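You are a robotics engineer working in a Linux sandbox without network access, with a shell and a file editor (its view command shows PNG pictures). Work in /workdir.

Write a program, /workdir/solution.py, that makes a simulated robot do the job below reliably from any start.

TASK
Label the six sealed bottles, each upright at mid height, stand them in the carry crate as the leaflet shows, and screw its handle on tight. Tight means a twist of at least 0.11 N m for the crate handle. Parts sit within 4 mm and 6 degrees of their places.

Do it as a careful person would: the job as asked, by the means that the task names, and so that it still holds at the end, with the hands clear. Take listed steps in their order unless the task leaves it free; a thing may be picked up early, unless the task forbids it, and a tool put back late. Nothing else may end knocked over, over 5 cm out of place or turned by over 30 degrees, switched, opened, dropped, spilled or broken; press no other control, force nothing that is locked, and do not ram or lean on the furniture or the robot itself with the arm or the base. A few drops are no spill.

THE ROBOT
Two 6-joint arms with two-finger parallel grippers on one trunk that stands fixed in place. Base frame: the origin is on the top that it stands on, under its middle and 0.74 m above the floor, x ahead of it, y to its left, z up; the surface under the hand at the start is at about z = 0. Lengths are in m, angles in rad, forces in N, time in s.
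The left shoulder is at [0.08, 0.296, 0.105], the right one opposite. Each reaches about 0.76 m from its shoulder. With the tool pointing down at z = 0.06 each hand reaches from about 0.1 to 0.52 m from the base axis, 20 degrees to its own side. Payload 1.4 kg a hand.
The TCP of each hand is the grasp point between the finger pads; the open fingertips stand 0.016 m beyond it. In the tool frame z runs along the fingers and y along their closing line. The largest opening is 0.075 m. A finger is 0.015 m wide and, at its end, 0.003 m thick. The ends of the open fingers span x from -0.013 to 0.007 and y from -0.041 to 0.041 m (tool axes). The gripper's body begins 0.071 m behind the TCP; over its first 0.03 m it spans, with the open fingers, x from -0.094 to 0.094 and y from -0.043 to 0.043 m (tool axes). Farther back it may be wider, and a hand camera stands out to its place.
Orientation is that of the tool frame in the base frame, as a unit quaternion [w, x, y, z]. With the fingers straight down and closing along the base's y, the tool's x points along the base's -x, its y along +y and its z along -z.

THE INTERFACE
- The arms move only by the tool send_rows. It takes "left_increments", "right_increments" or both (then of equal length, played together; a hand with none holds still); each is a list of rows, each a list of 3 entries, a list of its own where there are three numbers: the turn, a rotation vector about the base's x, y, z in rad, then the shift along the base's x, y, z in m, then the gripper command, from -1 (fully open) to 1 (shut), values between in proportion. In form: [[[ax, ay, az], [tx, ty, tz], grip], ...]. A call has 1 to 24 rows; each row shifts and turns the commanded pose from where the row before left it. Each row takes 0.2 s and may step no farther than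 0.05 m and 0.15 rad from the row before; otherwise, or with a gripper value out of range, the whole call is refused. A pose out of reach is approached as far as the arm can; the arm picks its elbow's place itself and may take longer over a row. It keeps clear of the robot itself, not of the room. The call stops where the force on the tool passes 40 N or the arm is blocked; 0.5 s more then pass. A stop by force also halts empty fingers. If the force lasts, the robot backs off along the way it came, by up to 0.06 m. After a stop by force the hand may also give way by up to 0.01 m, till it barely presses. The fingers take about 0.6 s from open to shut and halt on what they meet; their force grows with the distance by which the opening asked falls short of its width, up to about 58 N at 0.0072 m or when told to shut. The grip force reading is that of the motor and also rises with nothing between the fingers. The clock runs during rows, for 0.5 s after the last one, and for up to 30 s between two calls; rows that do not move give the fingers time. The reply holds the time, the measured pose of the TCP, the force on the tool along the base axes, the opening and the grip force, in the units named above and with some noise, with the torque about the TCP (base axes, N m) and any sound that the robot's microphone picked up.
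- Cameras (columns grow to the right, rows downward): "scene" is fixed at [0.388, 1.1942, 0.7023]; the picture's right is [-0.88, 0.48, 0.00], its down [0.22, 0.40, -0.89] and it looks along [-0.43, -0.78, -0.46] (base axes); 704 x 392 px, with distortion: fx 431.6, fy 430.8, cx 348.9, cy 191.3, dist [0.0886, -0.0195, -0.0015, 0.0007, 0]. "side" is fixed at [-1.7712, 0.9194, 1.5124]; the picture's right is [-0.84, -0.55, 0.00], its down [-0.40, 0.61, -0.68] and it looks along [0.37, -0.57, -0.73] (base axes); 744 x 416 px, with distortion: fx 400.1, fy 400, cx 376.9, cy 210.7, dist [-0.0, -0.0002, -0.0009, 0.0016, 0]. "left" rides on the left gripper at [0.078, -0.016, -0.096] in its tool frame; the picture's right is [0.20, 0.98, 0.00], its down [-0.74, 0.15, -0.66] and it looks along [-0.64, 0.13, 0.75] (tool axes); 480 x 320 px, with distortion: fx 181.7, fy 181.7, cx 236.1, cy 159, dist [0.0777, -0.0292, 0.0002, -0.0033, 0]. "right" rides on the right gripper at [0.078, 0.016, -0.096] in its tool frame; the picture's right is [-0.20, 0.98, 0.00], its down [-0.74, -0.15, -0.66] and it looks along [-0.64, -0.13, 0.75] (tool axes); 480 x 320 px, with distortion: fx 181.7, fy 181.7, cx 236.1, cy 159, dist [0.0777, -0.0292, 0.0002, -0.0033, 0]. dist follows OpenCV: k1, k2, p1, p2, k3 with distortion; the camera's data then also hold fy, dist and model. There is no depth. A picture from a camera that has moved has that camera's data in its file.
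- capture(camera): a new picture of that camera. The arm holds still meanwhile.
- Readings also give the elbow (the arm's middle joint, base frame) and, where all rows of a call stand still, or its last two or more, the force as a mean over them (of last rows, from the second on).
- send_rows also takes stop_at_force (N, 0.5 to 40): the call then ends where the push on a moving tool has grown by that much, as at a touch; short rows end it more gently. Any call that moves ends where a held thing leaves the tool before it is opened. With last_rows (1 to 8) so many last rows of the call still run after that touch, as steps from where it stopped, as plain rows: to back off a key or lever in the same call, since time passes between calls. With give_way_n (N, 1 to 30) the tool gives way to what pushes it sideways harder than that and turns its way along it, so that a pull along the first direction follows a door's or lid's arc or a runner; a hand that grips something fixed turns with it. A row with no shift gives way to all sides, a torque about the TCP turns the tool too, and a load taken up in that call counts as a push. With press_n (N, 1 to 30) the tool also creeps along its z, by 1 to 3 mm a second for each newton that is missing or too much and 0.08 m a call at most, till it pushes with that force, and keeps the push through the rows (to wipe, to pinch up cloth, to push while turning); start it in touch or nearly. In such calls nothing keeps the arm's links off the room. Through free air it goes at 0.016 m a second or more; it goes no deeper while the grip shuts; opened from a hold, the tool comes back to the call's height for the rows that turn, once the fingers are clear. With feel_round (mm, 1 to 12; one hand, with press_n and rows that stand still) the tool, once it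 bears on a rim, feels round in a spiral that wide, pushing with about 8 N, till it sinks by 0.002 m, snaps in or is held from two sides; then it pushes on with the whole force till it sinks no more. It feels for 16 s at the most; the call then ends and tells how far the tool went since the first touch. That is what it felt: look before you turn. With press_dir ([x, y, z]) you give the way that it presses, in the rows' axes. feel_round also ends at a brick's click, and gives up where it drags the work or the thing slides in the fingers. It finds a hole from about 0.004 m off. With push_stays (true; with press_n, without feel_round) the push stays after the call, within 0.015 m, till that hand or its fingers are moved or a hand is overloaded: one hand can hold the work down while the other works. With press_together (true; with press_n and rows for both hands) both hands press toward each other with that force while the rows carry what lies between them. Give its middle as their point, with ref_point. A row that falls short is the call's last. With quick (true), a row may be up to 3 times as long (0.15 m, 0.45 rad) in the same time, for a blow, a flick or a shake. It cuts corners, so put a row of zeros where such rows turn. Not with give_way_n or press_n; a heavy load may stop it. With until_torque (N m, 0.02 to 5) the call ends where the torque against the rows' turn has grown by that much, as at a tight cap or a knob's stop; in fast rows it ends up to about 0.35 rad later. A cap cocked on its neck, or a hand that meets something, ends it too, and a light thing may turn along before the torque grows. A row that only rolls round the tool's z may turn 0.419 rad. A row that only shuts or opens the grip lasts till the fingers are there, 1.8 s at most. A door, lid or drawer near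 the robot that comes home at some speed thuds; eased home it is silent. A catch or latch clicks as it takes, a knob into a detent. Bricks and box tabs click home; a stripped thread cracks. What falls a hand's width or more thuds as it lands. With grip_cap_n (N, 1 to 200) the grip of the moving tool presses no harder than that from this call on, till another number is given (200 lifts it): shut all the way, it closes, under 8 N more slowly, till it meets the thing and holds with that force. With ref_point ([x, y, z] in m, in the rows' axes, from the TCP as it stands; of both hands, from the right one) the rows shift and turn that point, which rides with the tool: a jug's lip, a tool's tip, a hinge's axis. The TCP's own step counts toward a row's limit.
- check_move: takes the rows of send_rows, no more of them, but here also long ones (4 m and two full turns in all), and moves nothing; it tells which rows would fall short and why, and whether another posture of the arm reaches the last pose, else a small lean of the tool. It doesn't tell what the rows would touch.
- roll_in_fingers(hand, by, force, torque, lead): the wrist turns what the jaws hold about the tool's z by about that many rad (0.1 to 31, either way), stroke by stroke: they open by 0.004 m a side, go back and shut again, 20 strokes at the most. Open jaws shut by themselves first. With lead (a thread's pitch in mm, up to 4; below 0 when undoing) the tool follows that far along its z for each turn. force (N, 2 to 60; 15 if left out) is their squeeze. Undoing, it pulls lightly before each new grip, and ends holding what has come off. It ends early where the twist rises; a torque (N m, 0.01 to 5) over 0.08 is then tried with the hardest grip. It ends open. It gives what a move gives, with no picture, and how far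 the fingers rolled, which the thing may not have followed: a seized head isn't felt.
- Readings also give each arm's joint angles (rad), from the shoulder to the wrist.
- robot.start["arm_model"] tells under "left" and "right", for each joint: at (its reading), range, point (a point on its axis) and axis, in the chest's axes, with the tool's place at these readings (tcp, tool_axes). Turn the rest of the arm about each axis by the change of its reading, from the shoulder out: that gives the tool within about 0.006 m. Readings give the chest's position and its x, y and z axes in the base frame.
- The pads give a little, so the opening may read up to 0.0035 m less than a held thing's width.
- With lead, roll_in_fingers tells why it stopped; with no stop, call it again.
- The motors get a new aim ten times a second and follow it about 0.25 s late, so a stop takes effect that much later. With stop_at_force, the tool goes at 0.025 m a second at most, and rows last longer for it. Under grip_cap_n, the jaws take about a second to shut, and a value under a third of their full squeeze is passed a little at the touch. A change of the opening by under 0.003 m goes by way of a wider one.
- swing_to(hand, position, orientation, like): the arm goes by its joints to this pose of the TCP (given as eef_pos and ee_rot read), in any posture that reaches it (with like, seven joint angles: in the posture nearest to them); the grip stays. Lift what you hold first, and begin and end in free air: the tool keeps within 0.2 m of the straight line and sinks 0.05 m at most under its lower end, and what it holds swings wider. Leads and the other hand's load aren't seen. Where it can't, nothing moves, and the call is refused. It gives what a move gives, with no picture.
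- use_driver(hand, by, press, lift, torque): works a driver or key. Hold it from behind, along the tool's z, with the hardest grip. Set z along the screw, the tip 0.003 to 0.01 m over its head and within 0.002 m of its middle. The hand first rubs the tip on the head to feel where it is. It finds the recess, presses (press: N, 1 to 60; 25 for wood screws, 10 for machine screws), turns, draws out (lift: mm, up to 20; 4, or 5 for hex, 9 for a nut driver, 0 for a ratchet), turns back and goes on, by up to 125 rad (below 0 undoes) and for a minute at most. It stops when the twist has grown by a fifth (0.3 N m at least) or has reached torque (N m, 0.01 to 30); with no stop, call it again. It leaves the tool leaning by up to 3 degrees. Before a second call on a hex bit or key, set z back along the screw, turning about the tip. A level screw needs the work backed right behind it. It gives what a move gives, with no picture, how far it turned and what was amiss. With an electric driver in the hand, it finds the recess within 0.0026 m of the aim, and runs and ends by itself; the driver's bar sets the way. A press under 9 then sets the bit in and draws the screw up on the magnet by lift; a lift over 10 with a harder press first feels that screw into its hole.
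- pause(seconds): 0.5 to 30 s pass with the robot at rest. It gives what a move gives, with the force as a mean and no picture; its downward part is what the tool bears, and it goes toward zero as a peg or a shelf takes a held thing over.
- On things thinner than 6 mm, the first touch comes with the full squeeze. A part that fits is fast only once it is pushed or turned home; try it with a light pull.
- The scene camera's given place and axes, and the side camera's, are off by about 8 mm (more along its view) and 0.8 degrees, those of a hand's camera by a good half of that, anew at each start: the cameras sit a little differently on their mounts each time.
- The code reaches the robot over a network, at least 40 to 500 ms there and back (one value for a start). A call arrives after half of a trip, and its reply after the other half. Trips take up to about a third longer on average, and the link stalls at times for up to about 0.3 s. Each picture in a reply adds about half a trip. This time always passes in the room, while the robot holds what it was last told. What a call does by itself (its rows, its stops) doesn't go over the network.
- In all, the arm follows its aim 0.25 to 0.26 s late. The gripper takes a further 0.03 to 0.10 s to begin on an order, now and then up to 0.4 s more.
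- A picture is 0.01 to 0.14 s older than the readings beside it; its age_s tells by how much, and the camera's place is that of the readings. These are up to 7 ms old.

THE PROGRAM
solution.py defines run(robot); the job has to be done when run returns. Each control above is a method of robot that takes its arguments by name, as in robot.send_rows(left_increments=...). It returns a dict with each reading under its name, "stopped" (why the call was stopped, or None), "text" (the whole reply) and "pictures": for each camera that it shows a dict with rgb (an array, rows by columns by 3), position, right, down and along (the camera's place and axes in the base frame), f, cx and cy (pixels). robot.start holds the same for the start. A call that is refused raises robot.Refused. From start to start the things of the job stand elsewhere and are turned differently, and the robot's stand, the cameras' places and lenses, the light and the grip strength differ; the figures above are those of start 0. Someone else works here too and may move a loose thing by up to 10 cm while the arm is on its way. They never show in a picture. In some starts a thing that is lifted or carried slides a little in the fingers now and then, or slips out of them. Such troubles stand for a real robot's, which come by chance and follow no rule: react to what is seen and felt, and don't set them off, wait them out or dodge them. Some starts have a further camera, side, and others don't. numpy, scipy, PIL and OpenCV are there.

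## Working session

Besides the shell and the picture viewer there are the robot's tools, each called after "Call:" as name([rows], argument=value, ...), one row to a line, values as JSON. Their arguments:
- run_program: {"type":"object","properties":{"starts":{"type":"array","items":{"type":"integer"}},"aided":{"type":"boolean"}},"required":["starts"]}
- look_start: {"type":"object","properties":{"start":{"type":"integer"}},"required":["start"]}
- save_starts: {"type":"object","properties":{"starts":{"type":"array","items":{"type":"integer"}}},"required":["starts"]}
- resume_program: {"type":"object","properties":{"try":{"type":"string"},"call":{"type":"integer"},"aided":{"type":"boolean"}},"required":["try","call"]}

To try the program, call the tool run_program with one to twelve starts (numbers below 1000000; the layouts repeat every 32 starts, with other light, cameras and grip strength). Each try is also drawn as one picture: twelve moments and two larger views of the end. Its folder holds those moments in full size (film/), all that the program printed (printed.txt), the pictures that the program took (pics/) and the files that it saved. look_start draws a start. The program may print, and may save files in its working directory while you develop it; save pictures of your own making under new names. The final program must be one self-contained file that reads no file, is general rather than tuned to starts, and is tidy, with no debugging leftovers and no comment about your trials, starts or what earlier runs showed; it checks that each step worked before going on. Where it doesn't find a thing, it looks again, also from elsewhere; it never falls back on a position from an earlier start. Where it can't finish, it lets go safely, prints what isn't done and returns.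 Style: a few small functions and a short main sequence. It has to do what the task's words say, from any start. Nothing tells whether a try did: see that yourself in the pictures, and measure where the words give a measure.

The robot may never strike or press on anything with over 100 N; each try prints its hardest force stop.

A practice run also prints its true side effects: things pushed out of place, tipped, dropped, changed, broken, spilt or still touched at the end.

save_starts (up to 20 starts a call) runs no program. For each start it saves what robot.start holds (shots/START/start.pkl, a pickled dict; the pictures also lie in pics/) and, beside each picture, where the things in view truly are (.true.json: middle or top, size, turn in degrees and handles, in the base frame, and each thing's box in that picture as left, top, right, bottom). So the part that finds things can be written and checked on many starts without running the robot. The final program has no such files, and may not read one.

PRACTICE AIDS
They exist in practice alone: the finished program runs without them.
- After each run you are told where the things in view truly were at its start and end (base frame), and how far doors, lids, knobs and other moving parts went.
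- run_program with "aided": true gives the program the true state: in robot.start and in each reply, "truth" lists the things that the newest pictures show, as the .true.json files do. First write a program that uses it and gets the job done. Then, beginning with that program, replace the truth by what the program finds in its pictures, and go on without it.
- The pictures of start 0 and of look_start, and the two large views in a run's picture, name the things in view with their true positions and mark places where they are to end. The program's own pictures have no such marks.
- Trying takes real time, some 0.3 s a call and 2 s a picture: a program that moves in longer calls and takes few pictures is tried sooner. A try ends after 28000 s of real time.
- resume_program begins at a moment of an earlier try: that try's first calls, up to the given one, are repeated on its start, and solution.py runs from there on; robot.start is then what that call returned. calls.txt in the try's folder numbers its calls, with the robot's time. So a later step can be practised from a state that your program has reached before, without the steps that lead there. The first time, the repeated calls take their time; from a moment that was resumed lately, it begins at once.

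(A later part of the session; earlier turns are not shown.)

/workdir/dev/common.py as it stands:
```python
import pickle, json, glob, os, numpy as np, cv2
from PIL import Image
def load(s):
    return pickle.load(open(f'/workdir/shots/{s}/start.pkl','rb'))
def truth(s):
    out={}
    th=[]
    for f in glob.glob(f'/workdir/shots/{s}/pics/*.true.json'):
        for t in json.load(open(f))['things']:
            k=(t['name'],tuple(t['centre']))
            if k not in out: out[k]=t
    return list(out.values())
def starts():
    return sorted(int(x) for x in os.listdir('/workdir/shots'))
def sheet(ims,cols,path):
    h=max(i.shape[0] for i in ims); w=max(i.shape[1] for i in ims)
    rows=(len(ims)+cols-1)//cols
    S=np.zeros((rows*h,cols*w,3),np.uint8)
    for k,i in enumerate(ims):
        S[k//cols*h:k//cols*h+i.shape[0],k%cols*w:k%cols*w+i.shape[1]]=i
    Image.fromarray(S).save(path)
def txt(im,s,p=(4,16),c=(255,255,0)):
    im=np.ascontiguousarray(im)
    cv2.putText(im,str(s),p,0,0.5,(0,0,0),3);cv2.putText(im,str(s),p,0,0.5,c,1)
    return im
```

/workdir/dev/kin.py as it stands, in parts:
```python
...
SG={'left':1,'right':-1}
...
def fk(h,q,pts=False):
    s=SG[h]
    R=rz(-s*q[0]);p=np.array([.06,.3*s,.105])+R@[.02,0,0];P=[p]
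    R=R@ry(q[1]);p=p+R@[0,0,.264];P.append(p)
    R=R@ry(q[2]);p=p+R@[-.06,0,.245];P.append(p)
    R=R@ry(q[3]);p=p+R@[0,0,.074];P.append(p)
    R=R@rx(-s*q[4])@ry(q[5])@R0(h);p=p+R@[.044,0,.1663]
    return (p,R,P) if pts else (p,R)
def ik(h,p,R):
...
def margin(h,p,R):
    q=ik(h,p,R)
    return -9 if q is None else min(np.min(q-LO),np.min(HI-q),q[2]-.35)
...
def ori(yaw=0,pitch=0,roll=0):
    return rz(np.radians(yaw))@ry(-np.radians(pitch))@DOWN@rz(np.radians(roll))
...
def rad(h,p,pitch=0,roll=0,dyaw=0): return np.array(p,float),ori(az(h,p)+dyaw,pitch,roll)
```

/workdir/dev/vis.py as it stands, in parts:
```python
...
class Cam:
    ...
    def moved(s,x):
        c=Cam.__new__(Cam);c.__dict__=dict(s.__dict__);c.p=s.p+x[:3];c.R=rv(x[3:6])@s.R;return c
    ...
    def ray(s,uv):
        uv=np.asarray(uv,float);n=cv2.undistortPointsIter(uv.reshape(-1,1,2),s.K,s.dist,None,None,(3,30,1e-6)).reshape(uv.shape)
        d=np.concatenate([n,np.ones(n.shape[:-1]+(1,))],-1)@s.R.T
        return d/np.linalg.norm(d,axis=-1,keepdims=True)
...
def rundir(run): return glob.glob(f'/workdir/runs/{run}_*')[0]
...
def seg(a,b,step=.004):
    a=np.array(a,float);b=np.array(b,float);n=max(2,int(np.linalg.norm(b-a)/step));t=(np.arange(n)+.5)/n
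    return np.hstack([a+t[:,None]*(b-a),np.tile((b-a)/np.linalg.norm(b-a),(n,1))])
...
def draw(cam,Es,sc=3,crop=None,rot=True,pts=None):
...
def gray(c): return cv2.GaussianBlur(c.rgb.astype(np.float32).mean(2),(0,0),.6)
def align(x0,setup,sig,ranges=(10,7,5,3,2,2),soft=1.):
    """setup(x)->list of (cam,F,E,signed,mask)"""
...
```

View /workdir/tmp/v.png

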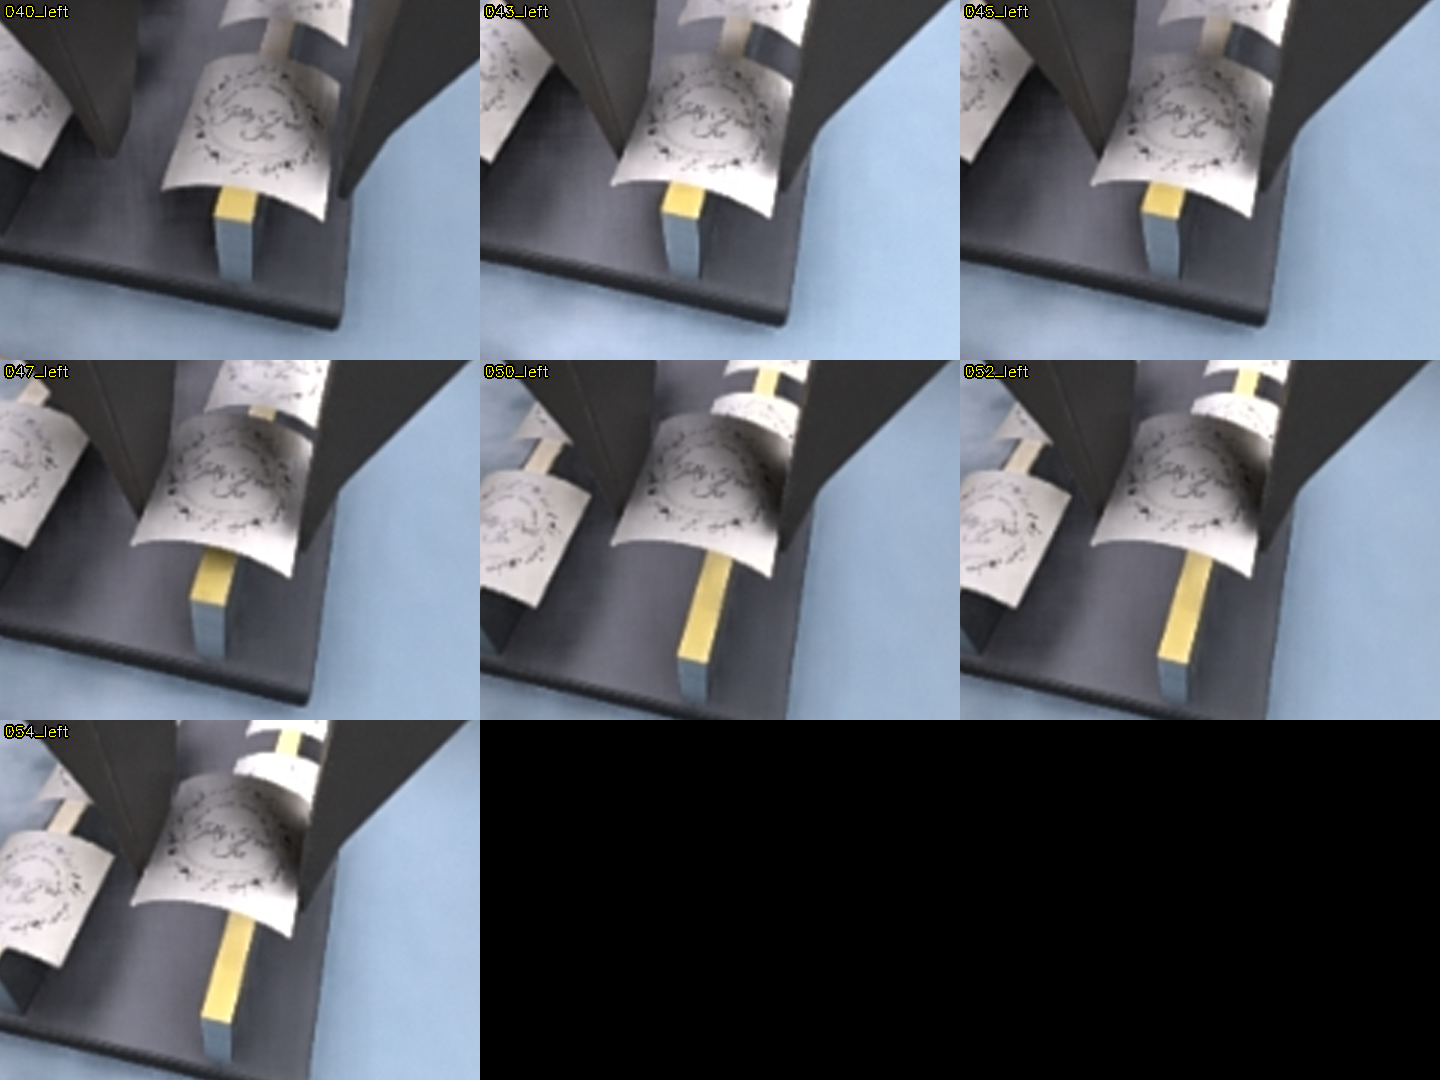

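```bash
cd /workdir; cat > dev/lib.py <<'E'
from kin import *
import time
def quat2R(q):
    w,x,y,z=q
    return Rot.from_quat([x,y,z,w]).as_matrix()
class Bot:
    def __init__(s,robot):
        s.robot=robot;s.r=dict(robot.start);s.g={h:(-1 if s.r[h+'_finger_gap']>.07 else 1 if s.r[h+'_gripper_force']>2 else 1-2*s.r[h+'_finger_gap']/.075) for h in SG}
        s.cmd={h:s.pose(h) for h in SG};s.log=[]
    def pose(s,h): return np.array(s.r[h+'_eef_pos']),quat2R(s.r[h+'_ee_rot'])
    def q(s,h): return np.delete(s.r[h+'_joint angles'],2)
    def upd(s,r,h):
        s.r.update(r)
        extra=[l for l in r['text'].split('\n') if not l.startswith(('left_','right_','chest','clock','left joints','right joints'))]
        p,R=s.pose(h);pc,Rc=s.cmd[h]
        print('  t%.1f'%r['clock'],p,'e',((p-pc)*1000).round(1),np.degrees(Rot.from_matrix(R@Rc.T).as_rotvec()).round(1),'F',r[h+'_ft_force'],'M',r[h+'_moment'],'gap',r[h+'_finger_gap'],r[h+'_gripper_force'],r['stopped'] or '',extra or '')
    def path(s,h,poses,g=None,**kw):
        if g is not None: s.g[h]=g
        for k in range(0,len(poses),24):
            p0,R0=s.cmd[h];rows=[]
            for p,R in poses[k:k+24]:
                rows.append([Rot.from_matrix(R@R0.T).as_rotvec().tolist(),(np.array(p)-p0).tolist(),s.g[h]]);p0,R0=np.array(p),R
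            r=s.robot.send_rows(**{h+'_increments':rows},**kw);s.cmd[h]=(p0,R0);s.upd(r,h)
            if r['stopped']: s.cmd[h]=s.pose(h);break
        return r
    def grip(s,h,g,n=1,**kw): return s.path(h,[s.cmd[h]]*n,g,**kw)
    def go(s,h,p,R,g=None,step=.04,turn=.13,**kw):
        p0,R0=s.cmd[h]
        d=np.array(p)-p0; rv=Rot.from_matrix(R@R0.T).as_rotvec()
        n=int(max(np.linalg.norm(d)/step,np.linalg.norm(rv)/turn))+1
        P=[(p0+d*k/n,Rot.from_rotvec(rv*k/n).as_matrix()@R0) for k in range(1,n+1)]
        m=min(margin(h,*x) for x in P)
        if m<0: print('MARGIN',m)
        return s.path(h,P,g,**kw)
    def goj(s,h,p,R,g=None,**kw):
        q0=ik(h,*s.cmd[h]);q1=ik(h,p,R)
        if margin(h,p,R)<0: print('MARGIN',margin(h,p,R))
        for n in range(1,100):
            P=[fk(h,q0+(q1-q0)*k/n) for k in range(n+1)]
            if all(np.linalg.norm(a[0]-b[0])<.045 and Rot.from_matrix(a[1]@b[1].T).magnitude()<.14 for a,b in zip(P,P[1:])): break
        return s.path(h,P[1:],g,**kw)
    def fine(s,h,p,R,tol=.001,n=5,gain=.8,**kw):
        for k in range(n):
            pm,Rm=s.pose(h);e=np.array(p)-pm;w=Rot.from_matrix(R@Rm.T).as_rotvec()
            if np.linalg.norm(e)<tol and np.linalg.norm(w)<.012: break
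            pc,Rc=s.cmd[h];s.go(h,pc+gain*e,Rot.from_rotvec(w*gain).as_matrix()@Rc,**kw)
    def cap(s,h):
        r=s.robot.capture(camera=h);s.truth=r.get('truth')
        s.log.append(dict(cam=h,r={k:v for k,v in s.r.items() if k not in('pictures','text')},pic=r['pictures'][h],truth=s.truth,cmd=dict(s.cmd)))
        return r['pictures'][h]
    def save(s):
        import pickle;pickle.dump(s.log,open('log.pkl','wb'))
E
cat > solution.py <<'E'
import sys; sys.path.insert(0,'/workdir/dev')
from lib import *
L='left';Rr='right'
A=rad(L,[.5,.10,.2],38,-20)
VL=[rad(L,[.30,.04,.15],10,r) for r in(0,-55,-110,60,110)]
VR=rad(Rr,[.2,-.2,.17],35,-15,20)
def run(robot):
    b=Bot(robot)
    b.go(L,[.37,.2,.14],ori(0,0))
    b.goj(L,*rad(L,[.38,.14,.27],30))
    b.goj(L,*A)
    for g in(-1,-.5,0,.5,1):
        b.grip(L,g,2);b.cap(L)
    b.goj(L,*rad(L,[.36,.05,.2],20),g=-1)
    b.goj(Rr,*rad(Rr,[.3,-.3,.22],30))
    b.goj(Rr,*VR)
    for v in VL[:3]:
        b.goj(L,*v);b.cap(Rr);b.cap(L);b.cap('scene')
    b.save()
if __name__=='__main__':
    for v in [A]+VL: print(margin(L,*v),ik(L,*v))
    print(margin(Rr,*VR))
E
python3 solution.py
```

```text
0.5964390831242325 [0.3903 0.4102 1.129  0.9396 1.5484 0.3204]
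0.22139800432054857 [ 0.8254  0.3333  1.3192  1.3146  1.5708 -0.    ]
0.25538754993680657 [0.7227 0.2627 1.4246 1.2806 1.553  0.8588]
0.2696820953862902 [0.6928 0.108  1.6372 1.2234 1.5478 1.7893]
0.26076224702325534 [ 0.9349  0.2505  1.4423  1.2752  1.5898 -0.9394]
0.26968209538628973 [ 0.9579  0.108   1.6372  1.2234  1.5937 -1.7893]
0.3795725390832225
```

Call:
run_program(starts=[0], aided=true)

```text
start 0: the program ran to its end; ended at 27 s after 28 calls; force stops 0; side effects: none; picture: runs/008_start0/film.png
truly, at the start (base frame, m): carry crate middle [0.377, 0.058, 0.031], turned -92.0 degrees; sealed bottle middle [0.188, 0.19, 0.079], turned -57.0 degrees; sticky label middle [0.18, -0.088, 0.042], turned -173.0 degrees; sealed bottle middle [0.275, 0.202, 0.079], turned 50.0 degrees; sticky label middle [0.186, -0.143, 0.042], turned -173.0 degrees; sealed bottle middle [0.456, 0.264, 0.079], turned 102.0 degrees; sticky label middle [0.193, -0.198, 0.042], turned -173.0 degrees; sealed bottle middle [0.009, 0.148, 0.079], turned 95.0 degrees; sticky label middle [0.245, -0.081, 0.042], turned -173.0 degrees; sealed bottle middle [0.284, 0.363, 0.079], turned 7.0 degrees; sticky label middle [0.252, -0.135, 0.042], turned -173.0 degrees; sealed bottle middle [0.46, 0.366, 0.079], turned 98.0 degrees; crate handle middle [0.394, -0.15, 0.088], turned -59.0 degrees; funnel lid middle [0.386, -0.363, 0.013], turned -90.0 degrees; funnel lid middle [0.298, -0.363, 0.013], turned -90.0 degrees; filling funnel middle [0.386, -0.453, 0.041], turned -90.0 degrees
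truly, at the end (base frame, m): carry crate middle [0.377, 0.058, 0.031], turned -92.0 degrees; sealed bottle middle [0.188, 0.19, 0.079], turned -57.0 degrees; sticky label middle [0.18, -0.088, 0.042], turned -173.0 degrees; sealed bottle middle [0.275, 0.202, 0.079], turned 50.0 degrees; sticky label middle [0.186, -0.143, 0.042], turned -173.0 degrees; sealed bottle middle [0.456, 0.264, 0.079], turned 102.0 degrees; sticky label middle [0.193, -0.198, 0.042], turned -173.0 degrees; sealed bottle middle [0.009, 0.148, 0.079], turned 95.0 degrees; sticky label middle [0.245, -0.081, 0.042], turned -173.0 degrees; sealed bottle middle [0.284, 0.363, 0.079], turned 7.0 degrees; sticky label middle [0.252, -0.135, 0.042], turned -173.0 degrees; sealed bottle middle [0.46, 0.366, 0.079], turned 98.0 degrees; sticky label middle [0.258, -0.19, 0.042], turned -173.0 degrees; crate handle middle [0.394, -0.15, 0.088], turned -59.0 degrees; bottle cradle middle [0.203, 0.045, 0.018], turned -90.0 degrees; label rack middle [0.219, -0.139, 0.023], turned -83.0 degrees
  t0.9 [0.3742 0.1982 0.1357] e [ 4.2 -1.8 -4.3] [-0.5  0.  -0.1] F [4.8, -0.4, 1.2] M [-0.04, -0.03, -0.02] gap 0.0751 0.0  
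  t2.8 [0.3801 0.14   0.2635] e [ 0.1  0.  -6.5] [0.3 1.9 0.4] F [0.7, 1.2, -0.9] M [-0.04, -0.01, 0.0] gap 0.0751 0.0  
  t4.3 [0.4962 0.1013 0.2032] e [-3.8  1.3  3.2] [ 0.7 -0.  -0.3] F [-0.3, -0.4, 0.2] M [0.09, 0.05, 0.05] gap 0.0751 0.0  
  t5.5 [0.4962 0.1014 0.2032] e [-3.8  1.4  3.2] [ 0.8 -0.  -0.2] F [-0.7, 1.0, -0.5] M [0.03, 0.03, 0.01] gap 0.0751 0.0  
  t7.1 [0.4976 0.1005 0.2038] e [-2.4  0.5  3.8] [ 0.5 -0.2  0.1] F [-0.6, 0.1, -0.2] M [0.05, 0.03, 0.02] gap 0.0559 0.2  
  t8.8 [0.4978 0.1007 0.2037] e [-2.2  0.7  3.7] [ 0.4 -0.2 -0. ] F [-2.7, -0.5, -1.0] M [0.04, 0.01, 0.04] gap 0.0378 0.0  
  t10.5 [0.4978 0.1007 0.2037] e [-2.2  0.7  3.7] [ 0.4 -0.2 -0. ] F [-0.9, -0.7, 0.0] M [0.07, 0.01, -0.01] gap 0.019 0.0  
  t12.2 [0.4978 0.1007 0.2038] e [-2.2  0.7  3.8] [ 0.4 -0.2 -0. ] F [0.2, -1.0, 1.4] M [0.04, -0.01, 0.02] gap 0.0 44.4  
  t14.6 [0.363  0.0484 0.19  ] e [  3.   -1.6 -10. ] [0.3 1.2 0.4] F [-0.9, 1.0, -2.9] M [-0.07, -0.01, 0.05] gap 0.0745 0.1  
  t16.1 [ 0.2979 -0.2976  0.2234] e [-2.1  2.4  3.4] [ 0.7 -0.   0.2] F [0.1, 0.2, 0.8] M [0.03, 0.02, 0.02] gap 0.0749 0.1  
  t18.7 [ 0.199  -0.2009  0.1702] e [-1.  -0.9  0.2] [-0.3  0.2 -0.8] F [0.2, 0.0, -0.6] M [-0.05, -0.01, -0.01] gap 0.0749 0.0  
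  t19.9 [0.3022 0.0389 0.1441] e [ 2.2 -1.1 -5.9] [0.5 1.  0.3] F [4.2, -3.8, 1.2] M [0.03, 0.04, 0.0] gap 0.0745 0.0  
  t23.0 [0.2996 0.04   0.1464] e [-0.4 -0.  -3.6] [ 0.9  0.3 -0.8] F [2.1, -2.5, 0.6] M [0.02, 0.0, -0.02] gap 0.0745 0.0  
  t26.2 [0.2996 0.0398 0.1462] e [-0.4 -0.2 -3.8] [ 1.   0.5 -0.5] F [2.6, -2.2, 1.8] M [0.06, -0.04, -0.07] gap 0.0745 0.0
```

```bash
cd /workdir/dev; cat >> vis.py <<'E'
def logs(run): return pickle.load(open(rundir(run)+'/log.pkl','rb'))
E
python3 - <<'E'
from vis import *
G=logs('008')
ims=[draw(Cam(G[i]['pic']),[],1.5) for i in (0,2,4,5,8,11)]
sheet(ims,2,'../tmp/v.png')
ims=[draw(Cam(G[i]['pic']),[],3,(60,70,220,260),rot=False) for i in (7,10,13)]
sheet(ims,3,'../tmp/v2.png')
E
```

```text
(no output)
```

View /workdir/tmp/v.png

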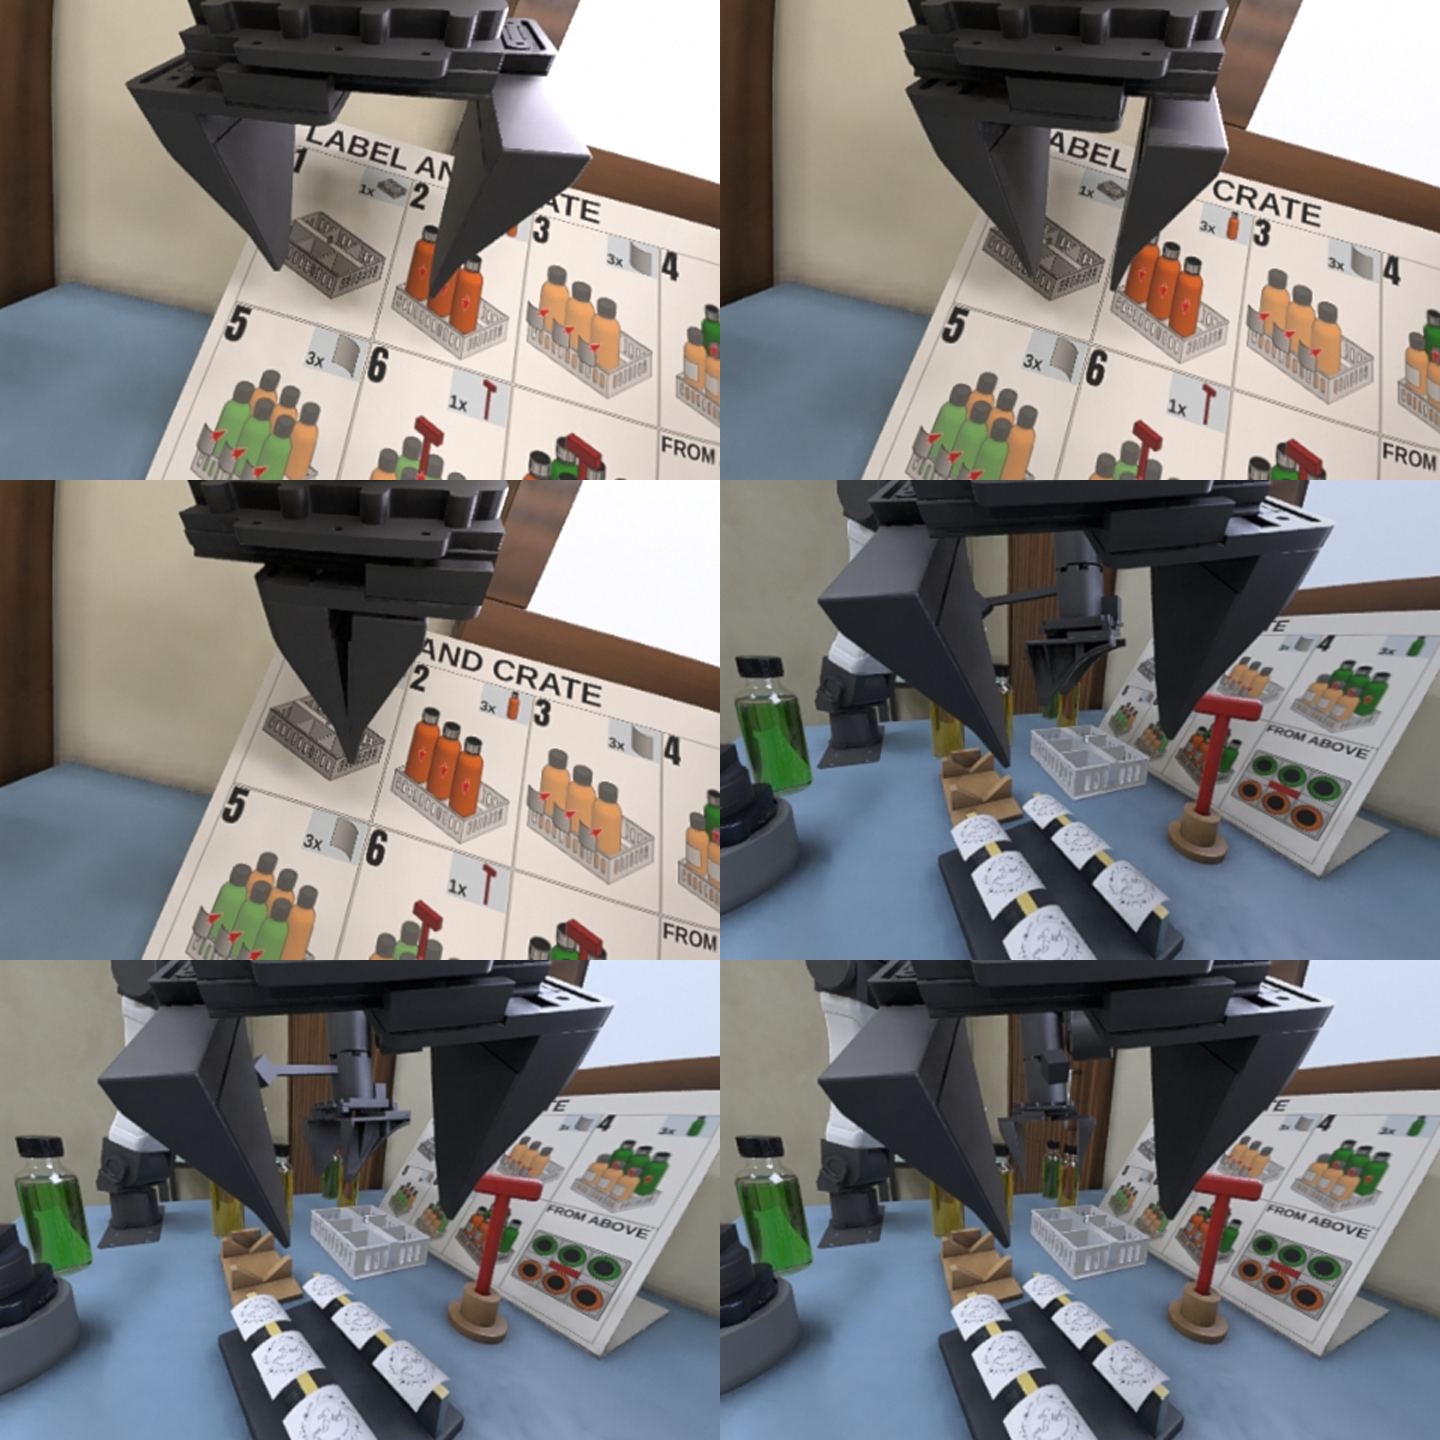

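View /workdir/tmp/v2.png

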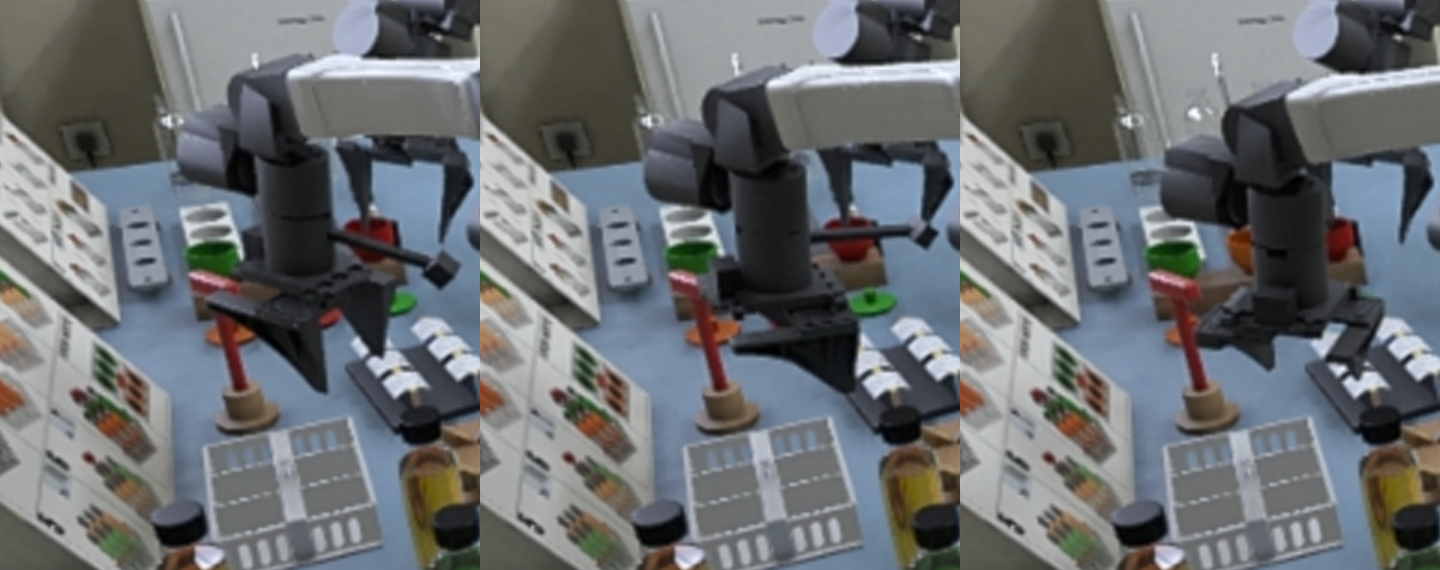

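```bash
cd /workdir/dev; cat >> vis.py <<'E'
def grid(im,x0,y0,sc,step=10):
    im=im.copy()
    for x in range((x0+step-1)//step*step,x0+im.shape[1]//sc,step):
        u=int((x-x0+.5)*sc);cv2.line(im,(u,0),(u,8),(0,255,255),1);cv2.putText(im,str(x),(u-12,20),0,.35,(0,255,255),1)
        for y in range((y0+step-1)//step*step,y0+im.shape[0]//sc,step):
            v=int((y-y0+.5)*sc);cv2.circle(im,(u,v),1,(0,255,255),-1)
    for y in range((y0+step-1)//step*step,y0+im.shape[0]//sc,step):
        v=int((y-y0+.5)*sc);cv2.putText(im,str(y),(0,v+4),0,.35,(0,255,255),1)
    return im
def zoom(c,box,sc,Es=(),gamma=1.,step=10):
    im=draw(c,Es,sc,box,rot=False)
    if gamma!=1: im=(255*(im/255.)**gamma).astype(np.uint8)
    return grid(im,box[0],box[1],sc,step)
E
python3 - <<'E'
from vis import *
G=logs('008')
sheet([zoom(Cam(G[i]['pic']),(80,110,400,280),5,gamma=.6) for i in (0,2)],1,'../tmp/v.png')
E
```

```text
(no output)
```

View /workdir/tmp/v.png

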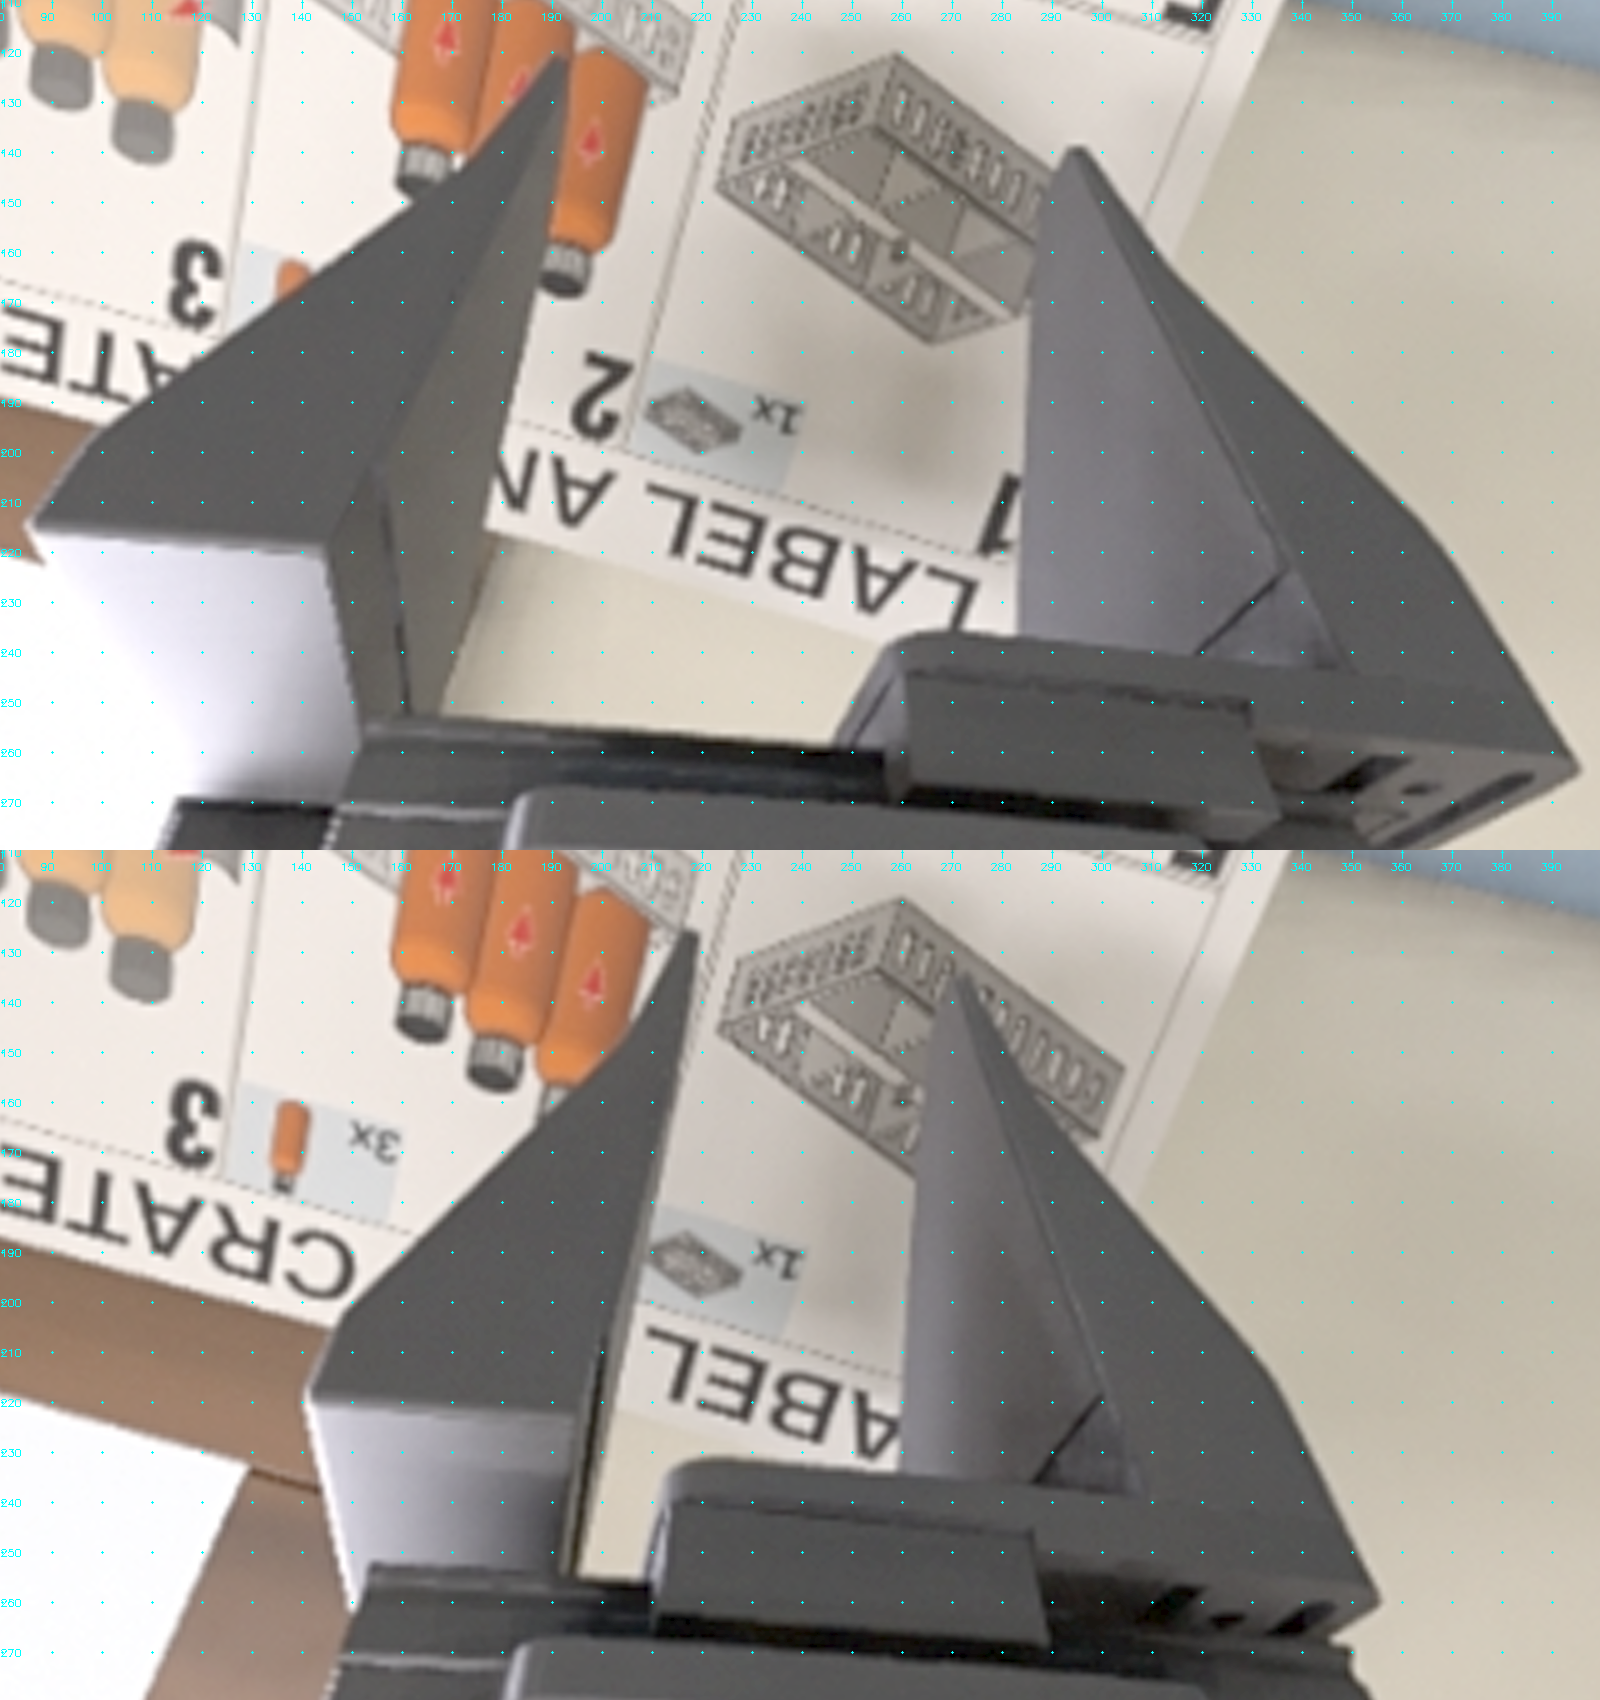

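```bash
cd /workdir/dev; cat >> vis.py <<'E'
def toolcam(c,r,h):
    w,x,y,z=r[h+'_ee_rot'];R=Rot.from_quat([x,y,z,w]).as_matrix();t=c.moved(np.zeros(6))
    t.p=R.T@(c.p-r[h+'_eef_pos']);t.R=R.T@c.R;return t
E
python3 - <<'E'
from vis import *
G=logs('008')
C=[toolcam(Cam(g['pic']),g['r'],g['cam']) for g in G]
for h in('left','right'):
    T=[toolcam(Cam(load(s)['pictures'][h]),load(s),h) for s in starts()]
    print(h,np.mean([t.p for t in T],0),np.std([t.p for t in T],0));print(Rot.from_matrix([t.R for t in T]).mean().as_matrix().T.round(5), set((t.K[0,0],t.K[0,2],t.K[1,2],*t.dist) for t in T).__len__())
print([ (round(t.K[0,0]),t.K[0,2],t.dist[0]) for t in T][:5])
c=C[0];dg=(.0751-.0378)/2
for s,a,b in [(-1,(191.5,120.5),(217.5,126)),(-1,(172.5,142),(203,147)),(-1,(99,196),(148,203)),(-1,(85,214),(141,218)),(-1,(144.5,218),(194,222)),(1,(295,138.5),(272,134.5)),(1,(314,164),(287,159)),(1,(365,215),(332,211)),(1,(395.5,263.5),(355.5,260)),(1,(287,156),(265,152)),(1,(337,223),(300,218))]:
    d1,d2=c.ray(a),c.ray(b);t=np.linalg.lstsq(np.c_[d1,-d2],[0,s*dg,0],rcond=None)[0]
    print(s,a,(c.p+t[0]*d1)*1000)
E
```

```text
Traceback (most recent call last):
  File "<stdin>", line 3, in <module>
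  File "/workdir/dev/vis.py", line 91, in toolcam
    w,x,y,z=r[h+'_ee_rot'];R=Rot.from_quat([x,y,z,w]).as_matrix();t=c.moved(np.zeros(6))
            ~^^^^^^^^^^^^^
KeyError: 'scene_ee_rot'
```

```bash
cd /workdir/dev; python3 - <<'E'
from vis import *
G=logs('008')
C=[toolcam(Cam(g['pic']),g['r'],g['cam']) for g in G[:5]]
for h in('left','right'):
    T=[toolcam(Cam(load(s)['pictures'][h]),load(s),h) for s in starts()]
    print(h,np.mean([t.p for t in T],0),np.std([t.p for t in T],0));print(Rot.from_matrix([t.R for t in T]).mean().as_matrix().T.round(5), set((t.K[0,0],t.K[0,2],t.K[1,2],*t.dist) for t in T).__len__())
print([ (round(t.K[0,0]),t.K[0,2],t.dist[0]) for t in T][:5])
c=C[0];dg=(.0751-.0378)/2
for s,a,b in [(-1,(191.5,120.5),(217.5,126)),(-1,(172.5,142),(203,147)),(-1,(99,196),(148,203)),(-1,(85,214),(141,218)),(-1,(144.5,218),(194,222)),(1,(295,138.5),(272,134.5)),(1,(314,164),(287,159)),(1,(365,215),(332,211)),(1,(395.5,263.5),(355.5,260)),(1,(287,156),(265,152)),(1,(337,223),(300,218))]:
    d1,d2=c.ray(a),c.ray(b);t=np.linalg.lstsq(np.c_[d1,-d2],[0,s*dg,0],rcond=None)[0]
    print(s,a,(c.p+t[0]*d1)*1000)
E
```

```text
left [ 0.0778 -0.0162 -0.0968] [0.0011 0.0007 0.001 ]
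[[ 0.2025  0.9793 -0.0001]
 [-0.7385  0.1527 -0.6567]
 [-0.6431  0.1331  0.7542]] 1
right [ 0.0781  0.0163 -0.0966] [0.0005 0.0006 0.0002]
[[-0.2027  0.9792 -0.0003]
 [-0.7385 -0.1531 -0.6566]
 [-0.6431 -0.1329  0.7542]] 1
[(182, np.float64(236.1), np.float64(0.0777)), (182, np.float64(236.1), np.float64(0.0777)), (182, np.float64(236.1), np.float64(0.0777)), (182, np.float64(236.1), np.float64(0.0777)), (182, np.float64(236.1), np.float64(0.0777))]
-1 (191.5, 120.5) [  6.7484 -34.3992  20.4289]
-1 (172.5, 142) [  3.4574 -41.4783  -3.2849]
-1 (99, 196) [  5.416  -58.1659 -48.3098]
-1 (85, 214) [  6.8599 -57.6133 -57.3228]
-1 (144.5, 218) [  6.6548 -37.8717 -56.7923]
1 (295, 138.5) [ 6.7368 44.7542 21.5285]
1 (314, 164) [ 7.6792 49.967  -7.5503]
1 (365, 215) [  5.4749  67.9811 -40.8636]
1 (395.5, 263.5) [  6.524   67.2283 -64.5046]
1 (287, 156) [-8.0689 43.3278 17.324 ]
1 (337, 223) [  7.1227  47.2994 -49.1015]
```

```bash
cd /workdir/dev; python3 - <<'E'
from vis import *
G=logs('008')
C=[toolcam(Cam(g['pic']),g['r'],g['cam']) for g in G[:5]]
print([c.p for c in C])
gaps=[g['r']['left_finger_gap'] for g in G[:5]]
def fing(x,gap,s):
    t0,t1,z1,t2,z2,t3,b0,b1,b2=x
    A=[[.007,t0,.015],[.007,t1,z1],[.007,t2,z2],[.007,t3,-.06]]
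    B=[[b2,0,-.03],[b1,0,-.01],[b0,0,.012]]
    E=[seg(a,b,.002)[1:-1] for a,b in zip(A,A[1:])]+[seg([.007,.0005,.016],[.007,.0025,.016],.0007)]
    if gap>.05: E+=[seg(a,b,.002) for a,b in zip(B,B[1:])]
    E=np.vstack(E);E[:,1]+=gap/2;E[:,[1,4]]*=s;E[:,3:]*=s
    return E
x0=np.array([0,-.005,-.0047,0,0,0,.003,.0085,-.01,.0255,-.048,.0255,-.008,-.022,-.04])
F=[gray(c) for c in C]
def setup(x): return [(c.moved(x[:6]),-f,np.vstack([fing(x[6:],g,s) for s in(1,-1)]),False,None) for c,f,g in zip(C[:4],F,gaps)]
x,i=align(x0,setup,[.003]*3+[.007]*3+[.005]*9,(5,4,3,2,2,2,1.5))
print(x*1000,i['n'],i['inl'],i['med'],i['sd']*1000)
S=setup(x)
sheet([zoom(S[k][0],(80,110,400,280),3,[S[k][2]],gamma=.6) for k in (0,2)],1,'../tmp/v.png')
E
```

```text
[array([ 0.0768, -0.0164, -0.0961]), array([ 0.077 , -0.0161, -0.0967]), array([ 0.077 , -0.0164, -0.0968]), array([ 0.0769, -0.0165, -0.0967]), array([ 0.077 , -0.0165, -0.0966])]Traceback (most recent call last):
  File "<stdin>", line 17, in <module>
  File "/workdir/dev/vis.py", line 68, in align
    r=res(x);J=np.array([(res(x+np.eye(len(x))[i]*1e-5)-r)/1e-5 for i in range(len(x))]).T
                          ~~~^^^^^^^^^^^^^^^^^^^^^^^^^^
  File "/workdir/dev/vis.py", line 67, in res
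    def res(x): return np.concatenate([((c.proj(E[:,:3])-e)*n).sum(1)[ok] for (c,F,E,sg,m),(e,n,ok) in zip(setup(x),M)])
                                         ~~~~~~~~~~~~~~~^~
ValueError: operands could not be broadcast together with shapes (120,2) (118,2) 
```

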